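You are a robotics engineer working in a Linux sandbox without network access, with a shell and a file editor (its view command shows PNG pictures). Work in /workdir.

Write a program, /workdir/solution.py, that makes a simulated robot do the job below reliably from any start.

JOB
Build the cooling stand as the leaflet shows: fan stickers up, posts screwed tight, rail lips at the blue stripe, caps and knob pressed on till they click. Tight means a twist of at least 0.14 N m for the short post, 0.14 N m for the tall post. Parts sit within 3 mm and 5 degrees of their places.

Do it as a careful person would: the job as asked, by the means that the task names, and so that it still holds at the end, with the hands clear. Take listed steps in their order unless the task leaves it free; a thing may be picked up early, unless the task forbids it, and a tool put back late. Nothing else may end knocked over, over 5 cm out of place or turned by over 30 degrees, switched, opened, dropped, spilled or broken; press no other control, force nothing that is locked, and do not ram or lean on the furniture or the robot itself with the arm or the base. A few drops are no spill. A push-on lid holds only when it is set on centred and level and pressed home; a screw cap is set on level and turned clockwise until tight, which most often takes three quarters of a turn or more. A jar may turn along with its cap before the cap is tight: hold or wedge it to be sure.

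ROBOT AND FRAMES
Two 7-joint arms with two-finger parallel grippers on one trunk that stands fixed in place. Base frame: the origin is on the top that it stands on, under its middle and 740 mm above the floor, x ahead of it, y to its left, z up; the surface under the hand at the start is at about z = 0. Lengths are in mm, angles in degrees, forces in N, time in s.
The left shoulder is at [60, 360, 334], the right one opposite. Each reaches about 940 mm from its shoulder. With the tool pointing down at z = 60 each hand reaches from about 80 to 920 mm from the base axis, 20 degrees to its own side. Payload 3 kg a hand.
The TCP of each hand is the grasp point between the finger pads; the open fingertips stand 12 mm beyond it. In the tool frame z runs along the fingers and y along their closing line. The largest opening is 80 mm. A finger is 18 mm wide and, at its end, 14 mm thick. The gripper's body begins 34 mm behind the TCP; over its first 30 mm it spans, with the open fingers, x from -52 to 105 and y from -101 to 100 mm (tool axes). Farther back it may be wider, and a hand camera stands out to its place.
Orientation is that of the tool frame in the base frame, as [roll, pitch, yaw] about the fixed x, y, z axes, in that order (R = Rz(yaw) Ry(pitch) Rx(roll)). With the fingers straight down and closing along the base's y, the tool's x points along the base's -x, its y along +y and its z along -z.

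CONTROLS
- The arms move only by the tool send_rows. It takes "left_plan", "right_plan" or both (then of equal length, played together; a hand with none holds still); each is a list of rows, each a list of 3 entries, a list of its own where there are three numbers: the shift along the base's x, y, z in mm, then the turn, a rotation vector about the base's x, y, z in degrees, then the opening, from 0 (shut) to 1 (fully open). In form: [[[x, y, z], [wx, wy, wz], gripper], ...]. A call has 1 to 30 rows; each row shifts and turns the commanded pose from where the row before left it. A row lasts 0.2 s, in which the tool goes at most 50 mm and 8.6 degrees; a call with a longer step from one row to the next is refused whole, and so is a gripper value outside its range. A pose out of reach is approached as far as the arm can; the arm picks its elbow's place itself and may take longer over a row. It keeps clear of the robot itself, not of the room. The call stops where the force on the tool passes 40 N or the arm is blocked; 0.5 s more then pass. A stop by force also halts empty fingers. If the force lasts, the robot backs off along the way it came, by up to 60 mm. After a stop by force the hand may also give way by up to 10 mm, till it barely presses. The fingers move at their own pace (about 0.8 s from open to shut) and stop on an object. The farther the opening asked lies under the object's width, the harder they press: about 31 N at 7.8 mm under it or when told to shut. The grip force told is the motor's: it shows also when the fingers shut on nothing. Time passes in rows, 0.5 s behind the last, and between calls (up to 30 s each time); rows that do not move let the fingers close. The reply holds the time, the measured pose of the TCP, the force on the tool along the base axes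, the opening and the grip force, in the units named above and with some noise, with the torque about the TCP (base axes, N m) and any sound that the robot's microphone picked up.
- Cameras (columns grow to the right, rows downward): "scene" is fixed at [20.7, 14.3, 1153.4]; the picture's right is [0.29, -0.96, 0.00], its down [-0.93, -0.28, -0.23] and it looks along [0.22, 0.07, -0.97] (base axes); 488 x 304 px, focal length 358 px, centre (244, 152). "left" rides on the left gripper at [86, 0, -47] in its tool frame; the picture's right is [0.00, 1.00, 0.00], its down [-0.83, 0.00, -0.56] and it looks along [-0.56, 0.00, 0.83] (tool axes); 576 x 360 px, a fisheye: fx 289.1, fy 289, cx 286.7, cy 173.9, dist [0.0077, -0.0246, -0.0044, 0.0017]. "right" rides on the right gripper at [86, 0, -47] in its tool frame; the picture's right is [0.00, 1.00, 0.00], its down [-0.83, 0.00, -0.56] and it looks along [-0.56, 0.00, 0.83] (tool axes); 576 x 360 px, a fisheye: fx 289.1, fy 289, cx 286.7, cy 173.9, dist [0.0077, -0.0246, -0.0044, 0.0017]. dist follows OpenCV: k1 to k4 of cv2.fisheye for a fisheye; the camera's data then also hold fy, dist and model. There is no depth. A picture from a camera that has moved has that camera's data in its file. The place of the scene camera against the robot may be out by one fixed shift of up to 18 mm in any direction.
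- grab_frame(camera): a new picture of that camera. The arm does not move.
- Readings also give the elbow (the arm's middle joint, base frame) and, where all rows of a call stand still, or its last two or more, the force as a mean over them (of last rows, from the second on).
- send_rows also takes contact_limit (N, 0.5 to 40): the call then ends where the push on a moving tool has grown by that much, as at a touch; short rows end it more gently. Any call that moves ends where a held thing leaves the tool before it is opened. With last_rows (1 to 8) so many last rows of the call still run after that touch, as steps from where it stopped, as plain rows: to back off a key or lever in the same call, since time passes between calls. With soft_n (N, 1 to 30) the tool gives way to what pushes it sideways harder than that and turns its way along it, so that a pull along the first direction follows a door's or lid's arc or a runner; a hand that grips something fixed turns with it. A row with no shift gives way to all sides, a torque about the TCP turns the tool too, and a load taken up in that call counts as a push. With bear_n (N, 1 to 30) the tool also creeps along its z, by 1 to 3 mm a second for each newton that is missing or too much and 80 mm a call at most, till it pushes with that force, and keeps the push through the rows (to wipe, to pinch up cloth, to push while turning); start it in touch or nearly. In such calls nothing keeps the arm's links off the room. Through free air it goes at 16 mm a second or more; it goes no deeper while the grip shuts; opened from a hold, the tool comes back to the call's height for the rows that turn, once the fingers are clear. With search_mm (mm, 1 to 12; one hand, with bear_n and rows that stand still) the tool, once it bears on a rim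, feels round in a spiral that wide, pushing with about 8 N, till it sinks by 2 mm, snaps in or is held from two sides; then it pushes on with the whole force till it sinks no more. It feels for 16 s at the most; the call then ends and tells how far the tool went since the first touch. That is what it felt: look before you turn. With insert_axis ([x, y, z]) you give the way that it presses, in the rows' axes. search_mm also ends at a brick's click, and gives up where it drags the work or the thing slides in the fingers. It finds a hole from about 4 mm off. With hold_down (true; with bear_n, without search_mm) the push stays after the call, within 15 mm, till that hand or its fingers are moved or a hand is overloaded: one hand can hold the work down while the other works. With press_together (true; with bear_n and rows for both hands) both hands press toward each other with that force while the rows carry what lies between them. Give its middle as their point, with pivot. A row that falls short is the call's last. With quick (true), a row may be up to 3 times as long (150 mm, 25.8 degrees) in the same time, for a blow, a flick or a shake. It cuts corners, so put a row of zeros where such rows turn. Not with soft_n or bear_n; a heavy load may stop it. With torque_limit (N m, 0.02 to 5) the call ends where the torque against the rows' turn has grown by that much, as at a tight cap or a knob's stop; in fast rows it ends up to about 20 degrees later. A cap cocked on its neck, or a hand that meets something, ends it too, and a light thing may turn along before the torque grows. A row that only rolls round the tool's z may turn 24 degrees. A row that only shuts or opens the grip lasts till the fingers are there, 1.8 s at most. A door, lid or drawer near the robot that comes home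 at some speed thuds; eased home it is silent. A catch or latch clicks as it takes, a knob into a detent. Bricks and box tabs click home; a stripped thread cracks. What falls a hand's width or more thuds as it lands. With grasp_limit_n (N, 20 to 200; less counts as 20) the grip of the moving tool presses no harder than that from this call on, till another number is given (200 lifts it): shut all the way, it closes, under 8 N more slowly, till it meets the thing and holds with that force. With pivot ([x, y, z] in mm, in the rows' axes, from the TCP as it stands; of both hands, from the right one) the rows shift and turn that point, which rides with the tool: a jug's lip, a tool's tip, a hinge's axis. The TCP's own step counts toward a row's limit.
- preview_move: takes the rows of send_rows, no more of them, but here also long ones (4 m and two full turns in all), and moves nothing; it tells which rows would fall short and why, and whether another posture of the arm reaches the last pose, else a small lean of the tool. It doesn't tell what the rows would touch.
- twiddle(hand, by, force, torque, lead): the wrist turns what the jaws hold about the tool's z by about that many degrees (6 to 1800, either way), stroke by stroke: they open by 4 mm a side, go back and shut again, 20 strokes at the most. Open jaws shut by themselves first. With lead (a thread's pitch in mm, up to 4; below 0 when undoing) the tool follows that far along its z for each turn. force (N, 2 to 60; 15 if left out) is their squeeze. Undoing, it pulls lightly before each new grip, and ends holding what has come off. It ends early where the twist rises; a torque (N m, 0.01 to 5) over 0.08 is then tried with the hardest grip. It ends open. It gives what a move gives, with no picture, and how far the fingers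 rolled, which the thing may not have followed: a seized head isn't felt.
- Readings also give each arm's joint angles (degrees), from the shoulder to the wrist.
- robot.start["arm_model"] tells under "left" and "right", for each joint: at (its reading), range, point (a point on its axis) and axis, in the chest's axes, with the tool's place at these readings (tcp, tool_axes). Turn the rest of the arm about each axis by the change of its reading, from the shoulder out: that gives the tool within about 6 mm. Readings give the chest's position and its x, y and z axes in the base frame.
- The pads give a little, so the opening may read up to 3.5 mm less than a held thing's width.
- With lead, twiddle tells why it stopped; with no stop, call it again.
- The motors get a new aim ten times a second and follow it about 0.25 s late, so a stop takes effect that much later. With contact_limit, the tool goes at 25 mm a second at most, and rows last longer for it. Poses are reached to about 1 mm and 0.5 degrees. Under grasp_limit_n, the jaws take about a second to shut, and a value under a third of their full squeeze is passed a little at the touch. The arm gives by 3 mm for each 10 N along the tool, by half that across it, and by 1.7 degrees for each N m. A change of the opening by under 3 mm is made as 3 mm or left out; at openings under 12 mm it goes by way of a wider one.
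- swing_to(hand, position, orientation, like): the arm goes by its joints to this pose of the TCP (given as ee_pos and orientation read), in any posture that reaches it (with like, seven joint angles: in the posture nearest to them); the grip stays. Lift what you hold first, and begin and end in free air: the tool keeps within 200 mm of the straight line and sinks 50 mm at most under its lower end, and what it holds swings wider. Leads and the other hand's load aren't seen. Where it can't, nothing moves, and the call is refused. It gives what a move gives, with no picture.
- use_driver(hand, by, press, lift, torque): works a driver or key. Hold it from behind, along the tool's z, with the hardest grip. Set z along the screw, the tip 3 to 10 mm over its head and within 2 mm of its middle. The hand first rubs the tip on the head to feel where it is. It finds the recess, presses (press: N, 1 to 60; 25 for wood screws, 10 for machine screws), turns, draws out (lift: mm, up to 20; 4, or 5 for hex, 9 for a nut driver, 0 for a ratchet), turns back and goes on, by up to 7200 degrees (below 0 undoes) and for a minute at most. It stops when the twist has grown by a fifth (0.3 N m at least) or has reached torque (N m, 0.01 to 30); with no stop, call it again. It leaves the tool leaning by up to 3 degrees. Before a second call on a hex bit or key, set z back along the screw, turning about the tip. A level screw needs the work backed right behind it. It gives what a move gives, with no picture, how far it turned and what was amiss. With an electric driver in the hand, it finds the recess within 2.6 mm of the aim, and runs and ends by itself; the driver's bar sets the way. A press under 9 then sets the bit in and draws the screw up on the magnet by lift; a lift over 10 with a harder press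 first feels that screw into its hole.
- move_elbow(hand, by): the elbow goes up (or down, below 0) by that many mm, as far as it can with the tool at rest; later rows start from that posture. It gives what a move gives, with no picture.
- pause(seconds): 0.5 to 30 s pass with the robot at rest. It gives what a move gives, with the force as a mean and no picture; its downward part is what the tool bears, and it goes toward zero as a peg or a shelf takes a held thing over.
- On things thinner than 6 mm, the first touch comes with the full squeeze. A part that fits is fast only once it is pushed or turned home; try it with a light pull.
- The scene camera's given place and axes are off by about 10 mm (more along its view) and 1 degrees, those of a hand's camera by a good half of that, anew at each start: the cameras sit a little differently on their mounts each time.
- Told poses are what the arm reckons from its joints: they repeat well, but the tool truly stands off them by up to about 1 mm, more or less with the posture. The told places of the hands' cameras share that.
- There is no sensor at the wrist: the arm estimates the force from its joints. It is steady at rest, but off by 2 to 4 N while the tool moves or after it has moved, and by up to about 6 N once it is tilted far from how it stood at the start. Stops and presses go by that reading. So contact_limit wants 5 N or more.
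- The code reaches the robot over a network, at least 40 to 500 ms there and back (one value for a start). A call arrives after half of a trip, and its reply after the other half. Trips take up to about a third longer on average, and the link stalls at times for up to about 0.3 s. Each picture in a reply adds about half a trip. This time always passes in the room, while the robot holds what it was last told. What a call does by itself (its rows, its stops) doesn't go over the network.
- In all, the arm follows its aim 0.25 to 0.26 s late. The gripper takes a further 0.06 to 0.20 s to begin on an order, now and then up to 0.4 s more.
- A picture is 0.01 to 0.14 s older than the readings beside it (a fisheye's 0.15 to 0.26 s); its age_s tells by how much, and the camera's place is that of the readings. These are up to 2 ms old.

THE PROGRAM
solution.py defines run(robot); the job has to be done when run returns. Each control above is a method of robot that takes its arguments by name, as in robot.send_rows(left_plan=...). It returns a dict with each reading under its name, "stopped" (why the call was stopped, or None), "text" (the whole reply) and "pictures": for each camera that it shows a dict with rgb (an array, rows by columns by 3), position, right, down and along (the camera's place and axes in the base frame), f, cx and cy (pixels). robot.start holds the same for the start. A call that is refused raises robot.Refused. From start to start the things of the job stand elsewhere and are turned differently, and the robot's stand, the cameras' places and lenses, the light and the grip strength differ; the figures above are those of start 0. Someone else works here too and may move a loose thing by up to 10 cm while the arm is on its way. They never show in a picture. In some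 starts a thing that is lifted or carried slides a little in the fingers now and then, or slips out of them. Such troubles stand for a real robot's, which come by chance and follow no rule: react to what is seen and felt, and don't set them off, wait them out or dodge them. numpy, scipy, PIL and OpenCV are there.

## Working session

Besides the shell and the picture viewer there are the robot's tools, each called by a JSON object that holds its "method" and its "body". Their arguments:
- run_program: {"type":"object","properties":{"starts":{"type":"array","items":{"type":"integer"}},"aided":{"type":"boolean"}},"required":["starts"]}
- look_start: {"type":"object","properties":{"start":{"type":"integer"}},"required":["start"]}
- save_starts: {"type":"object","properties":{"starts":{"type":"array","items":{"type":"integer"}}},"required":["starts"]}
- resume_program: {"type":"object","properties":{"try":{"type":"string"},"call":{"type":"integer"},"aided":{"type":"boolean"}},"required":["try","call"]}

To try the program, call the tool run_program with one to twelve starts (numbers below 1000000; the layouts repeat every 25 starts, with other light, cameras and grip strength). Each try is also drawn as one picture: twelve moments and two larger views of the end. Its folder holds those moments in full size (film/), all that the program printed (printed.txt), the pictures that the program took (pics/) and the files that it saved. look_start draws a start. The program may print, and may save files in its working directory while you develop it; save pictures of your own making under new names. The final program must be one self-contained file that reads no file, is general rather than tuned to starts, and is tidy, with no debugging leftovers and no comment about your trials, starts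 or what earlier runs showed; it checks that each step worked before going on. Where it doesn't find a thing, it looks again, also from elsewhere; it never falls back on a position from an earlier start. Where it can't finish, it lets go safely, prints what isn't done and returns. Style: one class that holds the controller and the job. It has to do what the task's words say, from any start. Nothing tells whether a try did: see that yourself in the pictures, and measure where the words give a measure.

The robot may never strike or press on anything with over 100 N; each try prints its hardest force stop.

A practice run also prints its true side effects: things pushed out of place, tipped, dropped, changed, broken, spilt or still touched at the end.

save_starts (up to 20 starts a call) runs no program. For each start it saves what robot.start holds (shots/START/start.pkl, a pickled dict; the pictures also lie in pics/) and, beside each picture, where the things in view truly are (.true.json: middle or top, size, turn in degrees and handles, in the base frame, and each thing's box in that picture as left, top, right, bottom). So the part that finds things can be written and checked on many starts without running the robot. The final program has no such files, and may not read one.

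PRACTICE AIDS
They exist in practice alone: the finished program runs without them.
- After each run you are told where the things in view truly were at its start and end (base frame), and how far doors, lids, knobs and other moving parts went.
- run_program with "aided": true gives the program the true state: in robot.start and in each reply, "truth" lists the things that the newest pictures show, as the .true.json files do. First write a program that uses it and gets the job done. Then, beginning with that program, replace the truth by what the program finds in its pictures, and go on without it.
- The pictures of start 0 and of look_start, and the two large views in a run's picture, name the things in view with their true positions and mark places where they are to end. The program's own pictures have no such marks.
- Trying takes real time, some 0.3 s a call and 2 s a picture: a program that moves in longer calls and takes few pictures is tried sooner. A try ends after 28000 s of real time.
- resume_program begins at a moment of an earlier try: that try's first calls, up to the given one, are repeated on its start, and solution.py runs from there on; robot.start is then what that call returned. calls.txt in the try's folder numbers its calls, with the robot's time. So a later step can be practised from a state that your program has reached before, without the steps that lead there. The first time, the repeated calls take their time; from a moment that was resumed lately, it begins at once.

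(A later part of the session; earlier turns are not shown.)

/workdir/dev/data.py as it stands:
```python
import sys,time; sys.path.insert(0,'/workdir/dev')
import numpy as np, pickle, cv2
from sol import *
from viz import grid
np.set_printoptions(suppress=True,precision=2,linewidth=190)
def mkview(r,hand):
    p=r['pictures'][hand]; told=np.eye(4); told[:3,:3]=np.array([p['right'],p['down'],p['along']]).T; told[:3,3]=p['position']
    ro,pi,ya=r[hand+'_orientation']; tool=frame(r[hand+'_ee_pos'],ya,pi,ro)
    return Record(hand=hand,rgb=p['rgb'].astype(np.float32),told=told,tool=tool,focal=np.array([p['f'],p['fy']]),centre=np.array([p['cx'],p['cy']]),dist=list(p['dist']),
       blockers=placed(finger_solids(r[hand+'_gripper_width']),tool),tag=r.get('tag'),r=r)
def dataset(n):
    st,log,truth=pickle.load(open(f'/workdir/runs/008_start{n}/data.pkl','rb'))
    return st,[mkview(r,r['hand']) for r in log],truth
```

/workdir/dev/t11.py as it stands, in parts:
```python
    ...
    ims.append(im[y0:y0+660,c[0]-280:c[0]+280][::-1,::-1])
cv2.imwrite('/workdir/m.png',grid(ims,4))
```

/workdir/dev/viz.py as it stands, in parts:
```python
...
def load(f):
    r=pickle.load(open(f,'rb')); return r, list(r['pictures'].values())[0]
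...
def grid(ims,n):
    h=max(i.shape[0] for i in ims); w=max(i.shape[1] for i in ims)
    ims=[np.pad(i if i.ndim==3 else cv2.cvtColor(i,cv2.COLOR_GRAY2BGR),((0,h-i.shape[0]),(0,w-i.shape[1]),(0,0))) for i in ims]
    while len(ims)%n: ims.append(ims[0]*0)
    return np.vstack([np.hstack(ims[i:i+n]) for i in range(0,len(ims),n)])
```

```bash
cd /workdir && cut -c1-300 runs/015_start22/printed.txt | sed 's/; the commanded.*//' | head -54; grep REFUSED runs/015_start22/calls.log | sort | uniq -c
cat > dev/show.py <<'E'
from data import *
# usage: show.py run tagfilter cols [scale] [i0 i1]
log=pickle.load(open(f'/workdir/runs/{sys.argv[1]}/log.pkl','rb')); ims=[]
for i,r in enumerate(log):
    if any(r['tag'].startswith(t) for t in sys.argv[2].split(',')):
        im=(255*(r['pictures'][r['hand']]['rgb'][::-1,::-1,::-1]/255)**.75).astype(np.uint8).copy()
        if len(sys.argv)>4 and float(sys.argv[4])>1: im=cv2.resize(im[:230,150:430],None,fx=float(sys.argv[4]),fy=float(sys.argv[4]),interpolation=cv2.INTER_CUBIC)
        cv2.putText(im,f"{i} {r['tag']}",(5,im.shape[0]-8),0,.5,(0,255,255),1); ims.append(im)
if len(sys.argv)>6: ims=ims[int(sys.argv[5]):int(sys.argv[6])]
cv2.imwrite('/workdir/m.png',grid(ims,int(sys.argv[3])))
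E
python3 dev/show.py 015_start22 hover,over,down,done 5 1.4 10 30
```

```text
===== cap right 9.2 (0,)
  part [-0.02  0.24  0.    0.    0.    0.  ] 0.65 78
closed: t309 p [190.38 -22.04  14.2 ] F [-0.1, 0.0, 1.8] T [0.12, -0.14, -0.15] w 10.9 27.3 
  hand [-0.41 -0.35 -0.79  0.11 -0.12  0.  ] [0.75 0.6  0.58 0.99 0.99 1.  ] 0.97 32  plate [-1.23 -0.44  0.11  0.    0.01 -0.15] 0.88 262
  hand [-0.79 -0.34 -0.34  0.09 -0.09  0.  ] [0.7  0.55 0.54 0.99 0.99 1.  ] 0.94 33  plate [-1.49 -0.56  0.19 -0.01  0.02 -0.12] 0.9 223
above: t326 p [-94.93 -19.    72.4 ] F [-0.4, 0.6, 1.0] T [-0.1, -0.12, -0.25] w 10.9 26.9 
step 5: t328 p [-95.78 -19.58  67.3 ] F [-0.6, 1.2, 2.1] T [-0.07, 0.01, -0.09] w 10.9 27.5 
step 3: t329 p [-96.36 -19.74  66.7 ] F [-1.9, 3.1, 4.2] T [-0.02, -0.01, -0.04] w 10.9 26.8 
step 1: t330 p [-96.35 -19.94  63.9 ] F [-1.8, 3.7, 2.5] T [-0.02, -0.02, -0.08] w 10.9 26.8 
step -1: t331 p [-96.25 -19.93  62.7 ] F [-1.4, 2.9, 3.9] T [0.01, -0.05, -0.04] w 10.9 27.5 
step -3: t332 p [-96.35 -19.84  62.6 ] F [-1.9, 1.1, 8.1] T [-0.01, -0.04, -0.04] w 10.9 27.2 
step -5: t334 p [-96.55 -19.86  62.5 ] F [-3.1, -0.9, 12.6] T [-0.03, -0.02, -0.03] w 10.9 26.5 
step -7: t335 p [-96.64 -19.97  62.3 ] F [-1.7, -1.7, 16.5] T [-0.1, -0.02, -0.05] w 10.9 26.6 
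left to go 0.34102458725548956
open: t338 p [-95.5  -19.36  62.4 ] F [-0.5, 0.7, 1.6] T [-0.06, -0.14, -0.07] w 21.8 0.0 
===== cap left 9.4 (0,)
  part [ 0.41 -0.44  0.    0.    0.    0.  ] 0.87 78
closed: t369 p [302.12  16.25  13.7 ] F [0.4, 1.6, 0.0] T [-0.15, -0.07, 0.18] w 11.2 26.5 
  hand [ 0.59 -0.61 -0.37  0.08  0.05  0.  ] [0.96 0.36 0.64 0.99 0.99 1.  ] 0.88 34  plate [-0.69  0.07  0.32 -0.   -0.03 -0.07] 0.86 325
  hand [ 0.27  0.18 -0.56 -0.01  0.1   0.  ] [0.94 0.37 0.64 0.99 0.99 1.  ] 0.97 34  plate [-1.07  0.22 -0.02  0.01 -0.05 -0.05] 0.89 305
above: t393 p [-57.69  20.96  71.2 ] F [1.0, 0.5, -0.2] T [0.08, 0.09, 0.11] w 11.2 27.0 
step 5: t394 p [-56.73  21.45  67.1 ] F [-3.7, -1.6, 6.3] T [0.06, 0.08, 0.22] w 11.2 26.9 
step 3: t395 p [-56.64  20.46  64.9 ] F [-4.7, -1.7, 4.2] T [0.11, 0.15, 0.29] w 11.2 27.4 
step 1: t396 p [-56.65  20.56  62.5 ] F [-2.3, -0.7, 3.1] T [0.01, 0.11, 0.3] w 11.2 27.6 
step -1: t398 p [-56.65  20.56  62.3 ] F [-3.9, -0.4, 10.2] T [0.02, 0.13, 0.29] w 11.2 27.1 
step -3: t399 p [-56.65  20.56  62.2 ] F [-6.0, -0.1, 17.5] T [0.01, 0.14, 0.3] w 11.2 26.4 
step -5: t400 p [-56.74  20.45  61.2 ] F [-10.1, -1.5, 21.5] T [0.07, 0.17, 0.34] w 11.2 27.0 heard: snap
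step -7: t402 p [-56.74  20.45  61.2 ] F [-11.2, -1.1, 30.2] T [0.06, 0.18, 0.36] w 11.2 26.8 
left to go -0.05611024065147063
open: t406 p [-56.64  20.46  61.2 ] F [0.3, -0.1, 2.0] T [0.05, 0.02, 0.31] w 22.1 0.0 
===== cap left 10.3 (0,)
  part [-0.4  -0.31  0.    0.    0.    0.  ] 0.81 78
closed: t426 p [238.72  13.26  14.  ] F [-0.7, -0.3, 0.4] T [0.0, -0.06, 0.2] w 11.2 27.1 
  hand [ 1.3  -0.14 -0.78  0.01  0.13  0.  ] [0.92 0.38 0.65 1.   0.99 1.  ] 0.97 35  plate [-1.39  0.09  0.13  0.   -0.02  0.01] 0.92 270
  hand [ 0.48 -0.28 -0.57  0.05  0.06  0.  ] [0.89 0.32 0.61 0.99 0.99 1.  ] 1.0 35  plate [-1.5   0.02  0.1   0.02 -0.04 -0.03] 0.95 232
above: t439 p [-23.09 -17.    71.8 ] F [0.2, 0.9, 1.0] T [0.05, -0.06, 0.06] w 11.2 27.2 
search: t443 p [-22.25 -19.43  61.1 ] F [1.2, 1.6, 3.2] T [-0.1, 0.14, 0.16] w 11.2 27.0 the left tool went since the first touch: [-2.8, -0.6, -6.6] | heard: snap | stopped in row 10 (left hand): it sank and bears again, or is held from two sides
left to go -1.0270756351800614
open: t445 p [-22.26 -19.33  61.1 ] F [1.7, 1.3, 2.1] T [-0.05, 0.29, 0.24] w 22.1 0.1 
===== cap left 7.0 (0,)
  part [0.32 0.59 0.   0.   0.   0.  ] 0.79 78
closed: t463 p [354.16  -1.43  14.2 ] F [0.4, 0.9, 0.2] T [0.03, 0.0, -0.03] w 11.2 27.3 
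  hand [-1.2   0.04 -0.76  0.05 -0.11  0.  ] [0.87 0.49 0.64 0.99 1.   1.  ] 0.85 34  plate [-1.65 -0.16 -0.06 -0.01 -0.01 -0.09] 0.91 298
  hand [-0.78  0.02 -0.94  0.05 -0.1   0.  ] [0.7  0.51 0.57 0.99 0.99 1.  ] 1.0 35  plate [-1.68 -0.23  0.03 -0.01  0.   -0.07] 0.9 255
above: t476 p [18.06 19.92 72.5 ] F [0.9, 0.4, 2.1] T [-0.02, -0.01, 0.14] w 11.2 27.1 
search: t484 p [18.87 18.79 61.1 ] F [0.4, 2.8, 0.9] T [-0.2, 0.12, -0.03] w 10.9 27.0 the left tool went since the first touch: [-1.2, -0.6, -1.6] | heard: snap | stopped in row 10 (left hand): it sank and bears again, or is held from two sides
left to go -1.5084470589089278
open: t486 p [18.87 18.79 61.1 ] F [0.4, 2.3, 0.1] T [-0.27, 0.01, -0.04] w 21.8 0.0 
===== cap left 7.4 (0,)
  part [ 1.03 -0.42  0.    0.    0.    0.  ] 0.76 78
closed: t503 p [ 207.23 -133.34   14.5 ] F [1.4, 0.7, 0.9] T [0.08, 0.07, 0.04] w 11.2 26.8 
  hand [ 0.95  0.41 -0.3  -0.14  0.04  0.  ] [0.51 0.73 0.56 0.99 1.   1.  ] 0.71 34  plate [-1.43 -0.78  0.07 -0.01 -0.05 -0.1 ] 0.91 269
  hand [ 1.01  0.49 -0.38 -0.14  0.06  0.  ] [0.35 0.74 0.52 0.99 1.   1.  ] 0.97 35  plate [-1.43 -0.74  0.18 -0.01 -0.03 -0.11] 0.9 221
above: t516 p [ 53.91 -19.52  71.4 ] F [0.8, -0.6, 0.6] T [0.1, 0.12, -0.03] w 11.2 26.9 
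      1      REFUSED it found no way there; nothing moved
```

View /workdir/m.png

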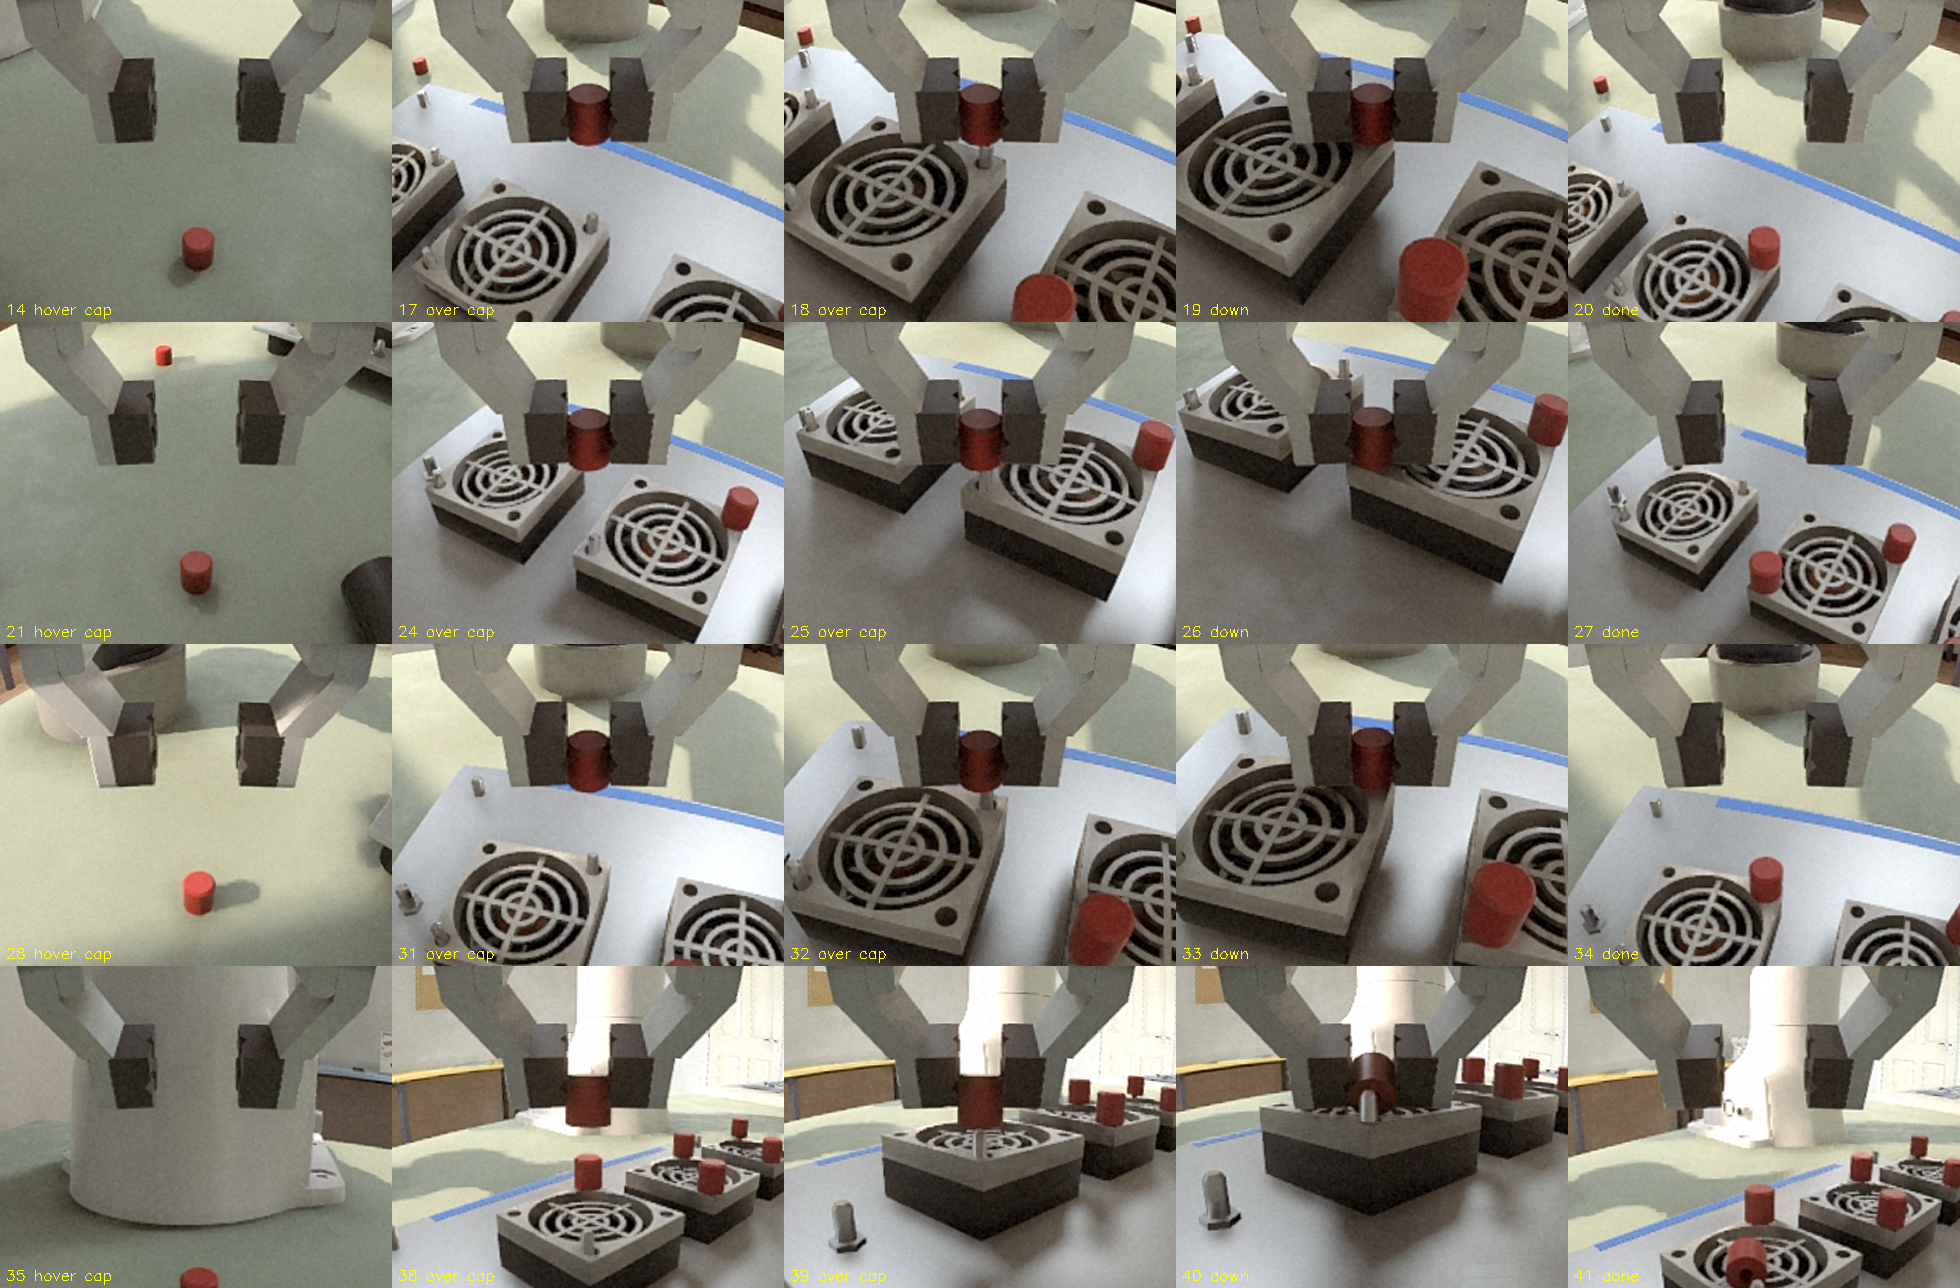

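```bash
cd /workdir; wc -l src/*.py dev/*.py; cat src/a_geometry.py
```

```text
   260 src/a_geometry.py
    91 src/b_parts.py
    97 src/c_pictures.py
   244 src/d_motion.py
    26 src/f_planning.py
    47 dev/base.py
    13 dev/data.py
    30 dev/exp_collect.py
    62 dev/exp_common.py
    43 dev/exp_fan.py
    21 dev/exp_probe.py
    19 dev/exp_stand.py
    21 dev/fake.py
    52 dev/fit0.py
    40 dev/kin.py
    11 dev/layouts.py
    15 dev/plan.py
    10 dev/show.py
   718 dev/sol.py
    22 dev/t1.py
    17 dev/t10.py
    14 dev/t11.py
    11 dev/t12.py
     9 dev/t13.py
    11 dev/t14.py
    12 dev/t2.py
    24 dev/t3.py
    19 dev/t4.py
     8 dev/t5.py
    14 dev/t6.py
    20 dev/t7.py
    19 dev/t8.py
    14 dev/t9.py
    23 dev/viz.py
  2057 total
"""Builds the laptop cooling stand in the leaflet's order: fans, guards, caps, knob, posts, rails.

Lengths are in mm and angles in degrees. A pose is a 4 x 4 matrix. A solid is (pose, half size, round): a box, or a
cylinder about its own z. A part's frame lies in the middle of its underside, as it sits in the finished stand.
"""
import heapq
import itertools
from types import SimpleNamespace as Record

import cv2
import numpy as np
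from numpy.linalg import inv, norm
from scipy.spatial.distance import cdist
from scipy.spatial.transform import Rotation

HANDS = ('left', 'right')
OTHER = {'left': 'right', 'right': 'left'}
STILL = [(np.zeros(3), np.zeros(3))]


# ---------------------------------------------------------------------------------------------------- geometry

def turn(axis, degrees):
    """Rotation matrices about a named axis, one for each angle."""
    angle = np.radians(np.asarray(degrees, float))
    i, j, k = np.roll([0, 1, 2], -'xyz'.index(axis))
    matrix = np.zeros(angle.shape + (3, 3))
    matrix[..., i, i] = 1
    matrix[..., j, j] = matrix[..., k, k] = np.cos(angle)
    matrix[..., k, j] = np.sin(angle)
    matrix[..., j, k] = -np.sin(angle)
    return matrix


def frame(origin=(0, 0, 0), yaw=0, pitch=0, roll=0):
    pose = np.eye(4)
    pose[:3, :3] = turn('z', yaw) @ turn('y', pitch) @ turn('x', roll)
    pose[:3, 3] = origin
    return pose


def tool_frame(origin, yaw, tilt=0):
    """A tool pose with the fingers down. At yaw 0 its camera looks along +x; a positive tilt raises the camera."""
    return frame(origin, yaw, tilt + 180)


def carry(pose, points):
    return np.asarray(points, float) @ pose[:3, :3].T + pose[:3, 3]


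def nudged(pose, shift, spin=(0, 0, 0)):
    """The pose shifted along the base axes and turned about its own origin by a rotation vector."""
    result = pose.copy()
    result[:3, :3] = cv2.Rodrigues(np.radians(spin))[0] @ pose[:3, :3]
    result[:3, 3] += shift
    return result


def raised(pose, height):
    return nudged(pose, (0, 0, height))


def difference(start, end):
    """The shift and the rotation vector that lead from one pose to another."""
    return end[:3, 3] - start[:3, 3], Rotation.from_matrix(end[:3, :3] @ start[:3, :3].T).as_rotvec(degrees=True)


def heading(vector):
    return np.degrees(np.arctan2(vector[1], vector[0]))


def box(length, width, bottom, top, x=0, y=0):
    return frame((x, y, (bottom + top) / 2)), np.array([length, width, top - bottom]) / 2, False


def rod(diameter, bottom, top, x=0, y=0):
    return box(diameter, diameter, bottom, top, x, y)[:2] + (True,)


def placed(solids, pose):
    return [(pose @ own, half, is_round) for own, half, is_round in solids]


def in_solids(solids, points):
    """The points in each solid's own frame, and the solids' half sizes."""
    poses = np.array([solid[0] for solid in solids])
    axes = poses[:, :3, :3].transpose(1, 0, 2).reshape(3, -1)
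    local = (points @ axes).reshape(points.shape[:-1] + (len(solids), 3))
    return local - np.einsum('ni,nij->nj', poses[:, :3, 3], poses[:, :3, :3]), np.array([solid[1] for solid in solids])


def distance(solids, points):
    """Signed distance from each point to the nearest solid."""
    if not solids:
        return np.full(points.shape[:-1], np.inf)
    local, half = in_solids(solids, points)
    is_round = np.array([solid[2] for solid in solids])
    x, y, z = np.moveaxis(np.abs(local), -1, 0)
    a, c = np.where(is_round, np.sqrt(x * x + y * y), x) - half[:, 0], z - half[:, 2]
    b = np.where(is_round, -np.inf, y - half[:, 1])
    outside = np.sqrt(np.maximum(a, 0) ** 2 + np.maximum(b, 0) ** 2 + np.maximum(c, 0) ** 2)
    return (outside + np.minimum(np.maximum(np.maximum(a, b), c), 0)).min(-1)


def hidden(solids, eye, points, margin=0.0):
    """Which of the points the solids, grown by the margin, hide from the eye."""
    if not solids or not len(points):
        return np.zeros(len(points), bool)
    local, half = in_solids(solids, points)
    start, half = in_solids(solids, eye)[0], half + margin
    way = local - start + 1e-9
    is_round = np.array([solid[2] for solid in solids])
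    near, far = (-np.sign(way) * half - start) / way, (np.sign(way) * half - start) / way
    a, b = (way[..., :2] ** 2).sum(-1), (way[..., :2] * start[:, :2]).sum(-1)
    square = b * b - a * ((start[:, :2] ** 2).sum(-1) - half[:, 0] ** 2)
    root = np.sign(square) * np.sqrt(np.abs(square))
    enter = np.where(is_round, (-b - root) / a, np.maximum(near[..., 0], near[..., 1]))
    leave = np.where(is_round, (-b + root) / a, np.minimum(far[..., 0], far[..., 1]))
    enter, leave = np.maximum(enter, near[..., 2]), np.minimum(leave, far[..., 2])
    return (np.maximum(enter, 0) < np.minimum(leave, 1)).any(-1)


def corners(solid):
    """Points whose convex hull is the solid."""
    pose, half, is_round = solid
    angle = np.radians(np.arange(0, 360, 18))
    ring = np.c_[np.cos(angle), np.sin(angle)] if is_round else np.array([(1, 1), (-1, 1), (-1, -1), (1, -1)])
    return carry(pose, np.vstack([np.c_[ring, np.full(len(ring), side)] for side in (-1, 1)]) * half)


def spheres(*rows):
    """Rows of (xs, ys, zs, radius), each spread over all its combinations, as an array of x, y, z, radius."""
    return np.array([spot for row in rows for spot in itertools.product(*map(np.atleast_1d, row))], float)


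# ---------------------------------------------------------------------------------------------------- the robot

SHOULDER = np.array([60.0, -360.0, 334.0])          # of the right arm; the left arm is its mirror image
MIRROR = np.array([1.0, -1.0, 1.0])
LINK_TWIST = (0, -90, 90, 90, -90, 90, 90)
LINK_OFFSET = np.array([[0, 0, 0], [0, 0, 0], [0, -316, 0], [82.5, 0, 0], [-82.5, 384, 0], [0, 0, 0], [88, 0, 0]])
JOINT_SIGN, JOINT_ZERO = np.array([1, 1, 1, -1, 1, -1, 1]), np.array([0, 0, 0, 0, 0, 180, 45])
TOOL_LENGTH, TOOL_TURN = 207, turn('z', 135)
HOME = np.array([0.0, -35.0, 0.0, 140.0, 0.0, 75.0, 0.0])
LINK_SPHERES = (
    spheres((0, (-80, -30), 0, 58)),
    spheres((0, 0, (30, 80), 58), (0, (-70, -130, -190), 0, 60)),
    spheres((0, 0, -70, 60), (82, (20, 60), 0, 56)),
    spheres((0, 0, (20, 60), 56), (-82, (60, 110), 0, 58)),
    spheres((0, 0, -220, 55), (0, 52, -175, 45), (0, 85, (-125, -70), 36), (0, (30, 80), 0, 52)),
    spheres((0, 0, 9, 52), (88, (-20, 35), 0, 50)))
ARM_RADII = np.concatenate([link[:, 3] for link in LINK_SPHERES])
ARM_LINKS = np.concatenate([np.full(len(link), i) for i, link in enumerate(LINK_SPHERES)])
HAND_BODY = spheres(((-13, 13), np.linspace(-95, 95, 14), -41, 11), (0, np.linspace(-78, 78, 6), (-64, -88), 31),
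                    (92, 0, -66, 22), (55, 0, -83, 14), (-47, (-11, 11), (-51, -76), 8),
                    (0, 0, (-135, -170), 49), (0, (-68, 68), -130, 28))
CAMERA_STAND = [rod(102, 0, 58), rod(60, 0, 90), box(190, 60, 82, 101, -26),
                (frame((-4, 0, 100), 0, -10) @ frame((0, 0, 450)), np.array([20, 20, 450.0]), True)]
ARM_BASE = {hand: [box(226, 190, 0, 30, 19, y), box(154, 150, 0, 140, -17, y), rod(150, 0, 145, 60, y),
                   rod(122, 0, 395, 60, y)] for hand, y in zip(HANDS, (360, -360))}
BASE_COLUMNS = [rod(150, 0, 145, 60, y) for y in (360, -360)]


def link_turn(index, angle):
    return turn('x', LINK_TWIST[index]) @ turn('z', angle)


def arm_frames(hand, joints):
    """Origins and axes of the seven links and of the tool, for one posture or many."""
    angles = np.asarray(joints) * JOINT_SIGN + JOINT_ZERO
    origin, axes, links = SHOULDER + np.zeros(angles.shape[:-1] + (3,)), np.eye(3), []
    for i in range(7):
        origin, axes = origin + axes @ LINK_OFFSET[i], axes @ link_turn(i, angles[..., i])
        links.append((origin, axes))
    side = MIRROR if hand == 'left' else np.ones(3)
    links.append((origin + axes[..., 2] * TOOL_LENGTH, axes @ TOOL_TURN * side))
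    return [(origin * side, axes * side[:, None]) for origin, axes in links]


def tool_pose(hand, joints):
    pose = np.eye(4)
    pose[:3, 3], pose[:3, :3] = arm_frames(hand, joints)[-1]
    return pose


def on_link(link, points):
    origin, axes = link
    return points[:, :3] @ np.swapaxes(axes, -1, -2) + origin[..., None, :]


def arm_points(links):
    return np.concatenate([on_link(link, shape) for link, shape in zip(links, LINK_SPHERES)], axis=-2)


def arm_spheres(hand, joints):
    """Middles and radii of spheres that cover an arm and its open hand."""
    links, shape = arm_frames(hand, joints), np.vstack([HAND_BODY, spheres((0, (-40, 40), -10, 28))])
    return np.vstack([arm_points(links), on_link(links[-1], shape)]), np.r_[ARM_RADII, shape[:, 3]]


def parked(hand, spot):
    """A posture in which an arm leaves the most room for the other one to work at a spot."""
    away = spot[:2] * (MIRROR[:2] if hand == 'left' else 1) - SHOULDER[:2]
    if norm(away) > 340:
        return np.array([-15.0 if hand == 'left' else 0.0, -55, 0, 120, 0, 90, 0])
    bearing = 15 * np.round(heading(away) / 15)
    if hand == 'left' and bearing > 50:
        return np.array([bearing - 180, -10, 0, 110, 0, 80, 0])
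    return np.array([np.clip(bearing, -15, 45 if hand == 'left' else 15), -65, 0, 110, 0, 90, 0])


def sphere_gap(points, radii, others, other_radii):
    """The least gap between each set of spheres and one other set."""
    gaps = cdist(points.reshape(-1, 3), others) - other_radii
    return (gaps.min(1).reshape(points.shape[:-1]) - radii).min(-1)


def finger_points(opening):
    """Small spheres over both fingers."""
    one = spheres(((-9, 0, 9), (0, 7, 14), (12, 3), 1), ((-9, 9), (0, 15), -6, 1), ((-6, 6), 19, (-17, -27), 8))
    one[:, 1] += opening / 2
    return np.vstack([one, one * [1, -1, 1, 1]])


def finger_solids(opening):
    """What the hand hides from its own camera."""
    return [box(46, 206, -110, -33)] + [solid for side in (-1, 1) for solid in (
        box(18, 15, -8, 12, 0, side * (opening / 2 + 7.5)), box(22, 20, -22, -4, 0, side * (opening / 2 + 15)),
        box(22, 16, -34, -20, 0, side * (opening / 2 + 20)))]


def postures(hand, pose, limits, step=4.0):
    """The joint angles that give a tool pose, for a spread of angles of the last joint."""
    side = MIRROR if hand == 'left' else np.ones(3)
    tcp, axes = pose[:3, 3] * side, pose[:3, :3] * side * side[:, None]
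    in_plane = heading(tcp - SHOULDER) - heading(axes[:, 1]) + 90
    last = np.arange(limits[6, 0] + (in_plane - limits[6, 0]) % step, limits[6, 1], step) + JOINT_ZERO[6]
    a7, branch = np.tile(last, 2), np.repeat([1, -1], len(last))
    link6 = axes @ TOOL_TURN.T @ link_turn(6, a7).transpose(0, 2, 1)
    wrist = tcp - TOOL_LENGTH * axes[:, 2] - link6 @ LINK_OFFSET[6] - SHOULDER
    upper, fore = np.hypot(316, 82.5), np.hypot(384, 82.5)
    with np.errstate(invalid='ignore'):
        elbow = np.arccos((upper ** 2 + fore ** 2 - (wrist ** 2).sum(1)) / (2 * upper * fore))
        a4 = np.degrees(elbow + np.arctan2(316, 82.5) + np.arctan2(384, 82.5)) - 360
        in4 = np.array([82.5, 0, 316]) @ link_turn(3, a4) + LINK_OFFSET[4]
        in6 = np.einsum('ni,nij->nj', wrist, link6)
        a6 = np.degrees(np.arctan2(in6[:, 0], in6[:, 1]) + branch * np.arccos(in4[:, 1] / norm(in6[:, :2], axis=1)))
    link5 = link6 @ link_turn(5, a6).transpose(0, 2, 1)
    in5 = np.einsum('ni,nij->nj', wrist, link5) * np.sign(in4[:, :1])
    a5 = np.degrees(np.arctan2(-in5[:, 1], in5[:, 0]))
    link3 = link5 @ (link_turn(3, a4) @ link_turn(4, a5)).transpose(0, 2, 1)
    found = []
    for s in (1, -1):
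        a1, a3 = np.arctan2(s * link3[:, 1, 2], s * link3[:, 0, 2]), np.arctan2(s * link3[:, 2, 1], -s * link3[:, 2, 0])
        shoulder = np.degrees([a1, s * np.arccos(np.clip(link3[:, 2, 2], -1, 1)), a3])
        found.append((np.c_[shoulder.T, a4, a5, a6 % 360, a7] - JOINT_ZERO) * JOINT_SIGN)
    found = np.vstack(found)
    return found[((found > limits[:, 0] + 3) & (found < limits[:, 1] - 3)).all(1)]
```

```bash
cd /workdir; cat src/b_parts.py src/c_pictures.py
```

```text
# ---------------------------------------------------------------------------------------------------- the parts

def outline(solid):
    """Samples of a solid's edges: rows of point, direction and the normals of the two faces that meet there."""
    pose, half, is_round = solid
    if is_round:
        angle = np.radians(np.arange(0, 361, 6 if half[0] > 4 else 15))
        ring = half[0] * np.c_[np.cos(angle), np.sin(angle), 0 * angle]
    else:
        ring = np.array([(1, 1, 0), (-1, 1, 0), (-1, -1, 0), (1, -1, 0), (1, 1, 0)]) * half
    up = np.array([0, 0, 1.0])
    faces = np.cross(np.diff(ring, axis=0), up)
    rows = []
    for i, face in enumerate(faces):
        rows += [segment(ring[i] + side * half[2] * up, ring[i + 1] + side * half[2] * up, side * up, face)
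                 for side in (-1, 1)]
        rows.append(segment(ring[i] - half[2] * up, ring[i] + half[2] * up, faces[i - 1], face, 1.5))
    rows = np.concatenate(rows) @ pose[:3, :3].T
    rows[:, 0] += pose[:3, 3]
    return rows


def segment(start, end, face=(0, 0, 1), other=(0, 0, 0), spacing=3.0):
    """Edge samples along a line. Without a second face it is a mark, seen wherever its face is."""
    start, way = np.array(start, float), np.subtract(end, start)
    count = int(np.ceil(norm(way) / spacing))
    return np.array([(start + way * (i + 0.5) / count, way / norm(way), face, other) for i in range(count)], float)


def path(points, face=(0, 0, 1)):
    return np.concatenate([segment(start, end, face) for start, end in zip(points, points[1:])])


def circle(radius, x, y, z, up=1):
    """Edge samples round a hole or a mark in a face that looks up or down."""
    angle = np.linspace(0, 2 * np.pi, int(12 + 2 * radius), endpoint=False)
    return np.array([((x + radius * np.cos(a), y + radius * np.sin(a), z), (-np.sin(a), np.cos(a), 0), (0, 0, up),
                      (0, 0, 0)) for a in angle])


def model(colour, solids, marks=(), alike=360, hold=(0, 0, 14)):
    """A kind of part. It looks alike after a turn by `alike` degrees; `hold` is the TCP's place in a grip from above."""
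    edges = [outline(solid) for solid in solids]
    owner = np.concatenate([np.full(len(rows), i) for i, rows in enumerate(edges)]
                           + [np.zeros(len(rows), int) for rows in marks])
    return Record(colour=colour, solids=solids, edges=np.concatenate(edges + list(marks)), owner=owner,
                  hull=np.vstack([corners(solid) for solid in solids]), size=2 * solids[0][1], round=solids[0][2],
                  turns=np.arange(0, 360, alike), hold=hold)


def corner_holes(z, up=1):
    return [circle(2.5, x, y, z, up) for x in (-20, 20) for y in (-20, 20)]


def rail_holes(z, up=1):
    return [circle(4.75, x, 0, z, up) for x in (-STUD_X, STUD_X)]


def post(colour, length):
    return model(colour, [rod(25, 0, length), rod(7.5, length, length + 9)], [circle(3.15, 0, 0, 0, -1)], 15,
                 (0, 0, length - 5))


PLATE_TOP, PIN_TOP, STUD_TOP, SHAFT_TOP = 24, 54, 34, 37
FAN_X, STUD_X, STUD_Y = (-75, 0, 75), 128, 72
PINS = [(x + side * 20, side * 20) for x in FAN_X for side in (-1, 1)]
STUDS = [(x, y) for y in (-STUD_Y, STUD_Y) for x in (-STUD_X, STUD_X)]
STRIPE = [(-100, -93, 24), (100, -93, 24), (100, -85, 24), (-100, -85, 24), (-100, -93, 24)]
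MODELS = {
    'plate': model('grey', [box(300, 190, 18, PLATE_TOP)], [circle(22, x, 0, 24) for x in FAN_X] + [path(STRIPE)]),
    'fan': model('black', [box(50, 50, 0, 15)],
                 [circle(9, 0, 0, 15), circle(23, 0, 0, 15)] + corner_holes(15) + corner_holes(0, -1), 90),
    'guard': model('white', [box(50, 50, 0, 8)], [circle(22.5, 0, 0, 8)] + corner_holes(8) + corner_holes(0, -1), 90),
    'cap': model('red', [rod(12, 0, 13)], alike=15),
    'knob': model('orange', [rod(20, 0, 16)], alike=15),
    'short post': post('blue', 42),
    'tall post': post('black', 66),
    'lipped rail': model('blue', [box(290, 24, 0, 14), box(36, 4, 14, 28, -90, -10), box(36, 4, 14, 28, 90, -10)],
                         rail_holes(14), 360, (-63, 0, 14)),
    'plain rail': model('black', [box(290, 24, 0, 14)], rail_holes(14), 180, (-63, 0, 14)),
    'leaflet': model('white', [(frame(roll=60) @ frame((0, 153, -1)), np.array([210, 152, 1.0]), False)]),
}
PLATE_PARTS = ([rod(4, PLATE_TOP, PIN_TOP, *spot) for spot in PINS] + [rod(6, PLATE_TOP, SHAFT_TOP, STUD_X, 0)]
               + [rod(6, PLATE_TOP, STUD_TOP, *spot) for spot in STUDS])
LEAFLET_BULK = [(frame(roll=60) @ frame((0, 153, -30)), np.array([215, 157, 35.0]), False), box(430, 125, 0, 220, 0, 160)]
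SEATS = ([('fan', frame((x, 0, 24))) for x in FAN_X] + [('guard', frame((x, 0, 39))) for x in FAN_X]
         + [('cap', frame((x, y, 47))) for x, y in PINS] + [('knob', frame((STUD_X, 0, 25.5)))]
         + [('short post' if y < 0 else 'tall post', frame((x, y, 24))) for x, y in STUDS]
         + [('lipped rail', frame((0, -STUD_Y, 66))), ('plain rail', frame((0, STUD_Y, 90)))])


# ---------------------------------------------------------------------------------------------------- pictures

def project(view, local):
    """Pixels of points that are given in the fisheye camera's own frame."""
    radius = np.hypot(local[..., 0], local[..., 1]) + 1e-9
    angle = np.arctan2(radius, local[..., 2])
    bent = angle * np.polyval([*view.dist[::-1], 1], angle * angle) / radius
    return local[..., :2] * bent[..., None] * view.focal + view.centre


def in_picture(view, pixels, border=4):
    size = np.array(view.rgb.shape[1::-1])
    return ((pixels > border) & (pixels < size - border)).all(-1) & (norm(pixels - view.centre, axis=-1) < 290 - border)


def sample(image, pixels, how=cv2.INTER_LINEAR):
    spots = pixels.reshape(len(pixels), -1, 2).astype(np.float32)
    return cv2.remap(image, spots, None, how).reshape(pixels.shape[:-1] + image.shape[2:])


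def altered(pose, x):
    """The pose moved in its own frame by three shifts and three turns."""
    return pose @ nudged(np.eye(4), x[:3], x[3:6])


def seen_edges(view, camera, model, pose, blockers):
    """The model's edge samples that the camera sees as outline or marks."""
    edges, eye = model.edges, carry(inv(pose), camera[:3, 3])
    facing = np.einsum('nkj,nj->nk', edges[:, 2:], eye - edges[:, 0]) > 0
    shown = facing[:, 0] != facing[:, 1]
    for i, solid in enumerate(model.solids):
        others = shown & (model.owner != i)
        shown[others] = ~hidden([solid], eye, edges[others, 0], 0.3)
    edges = edges[shown]
    edges = edges[in_picture(view, project(view, carry(inv(camera) @ pose, edges[:, 0])))]
    return edges[~hidden(blockers, camera[:3, 3], carry(pose, edges[:, 0]), 1.0)]


def find_edges(view, image, relative, edges, reach):
    """Looks across each edge sample for a step in the image. Gives its pixel, the way across, and if it was found."""
    pixels = project(view, carry(relative, edges[:, 0]))
    along = project(view, carry(relative, edges[:, 0] + 0.1 * edges[:, 1])) - pixels
    along /= norm(along, axis=1, keepdims=True) + 1e-9
    across = along[:, ::-1] * [1, -1]
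    steps = np.arange(-reach - 1.5, reach + 1.6, 0.5)
    spots = (pixels[:, None, None] + steps[:, None, None] * across[:, None, None]
             + np.array([-1.5, -0.5, 0.5, 1.5])[:, None] * along[:, None, None])
    strip = np.atleast_3d(sample(image, spots, cv2.INTER_CUBIC).mean(2))
    slope, steps = norm(strip[:, 3:] - strip[:, :-3], axis=2), steps[:-3] + 0.75
    peaks = (slope[:, 1:-1] >= slope[:, :-2]) & (slope[:, 1:-1] >= slope[:, 2:])
    best = (slope[:, 1:-1] * peaks * np.exp(-0.5 * (steps[1:-1] / reach) ** 2)).argmax(1)
    rows = np.arange(len(edges))
    before, top, after = (slope[rows, best + k] for k in range(3))
    offset = steps[best + 1] + np.clip(0.25 * (before - after) / (before - 2 * top + after - 1e-9), -0.5, 0.5)
    return pixels + offset[:, None] * across, across, peaks[rows, best] & (top > 7)


def fit_edges(views, model, scene, spread, reaches, image=lambda view: view.rgb):
    """Finds the numbers x for which the model's edges fall on those of the pictures.

    scene(x, view) gives the poses of the camera and of the model, and spread how far each number may be from zero.
    The result holds x, how unsure each number is, the share of the edges in view that matched, and their count.
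    """
    def relative(values, view):
        camera, pose = scene(values, view)
        return inv(camera) @ pose

    def misses(values):
        return np.concatenate([((project(view, carry(relative(values, view), points)) - pixels) * across).sum(1)
                               for view, points, pixels, across in matches])

    spread = np.asarray(spread, float)
    x, free = np.zeros(len(spread)), np.eye(len(spread))[spread > 0] * spread
    for reach in reaches:
        matches, count = [], 0
        for view in views:
            camera, pose = scene(x, view)
            edges = seen_edges(view, camera, model, pose, view.blockers)
            if len(edges):
                pixels, across, found = find_edges(view, image(view), inv(camera) @ pose, edges, reach)
                matches.append((view, edges[found, 0], pixels[found], across[found]))
                count += len(edges)
        if not count:
            return Record(x=x, doubt=spread, share=0.0, count=0)
        miss = misses(x)
        slopes = np.stack([(misses(x + 0.01 * step) - miss) / 0.01 for step in free], axis=1)
        here, move, scale = x[spread > 0] / spread[spread > 0], np.zeros(len(free)), max(reach / 4, 0.4)
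        for softness in (3, 2, 1.5, 1, 1, 1):
            weights = 1 / (1 + ((miss + slopes @ move) / (softness * scale)) ** 2) / (3 * scale) ** 2
            certainty = slopes.T @ (slopes * weights[:, None]) + np.eye(len(free))
            move = -np.linalg.solve(certainty, slopes.T @ (weights * miss) + here)
        x = x + move @ free
    miss = np.abs(misses(x))
    return Record(x=x, doubt=np.sqrt(np.diag(inv(certainty))) @ free, share=(miss < 1).sum() / count, count=count,
                  miss=np.median(miss) if len(miss) else 9)
```

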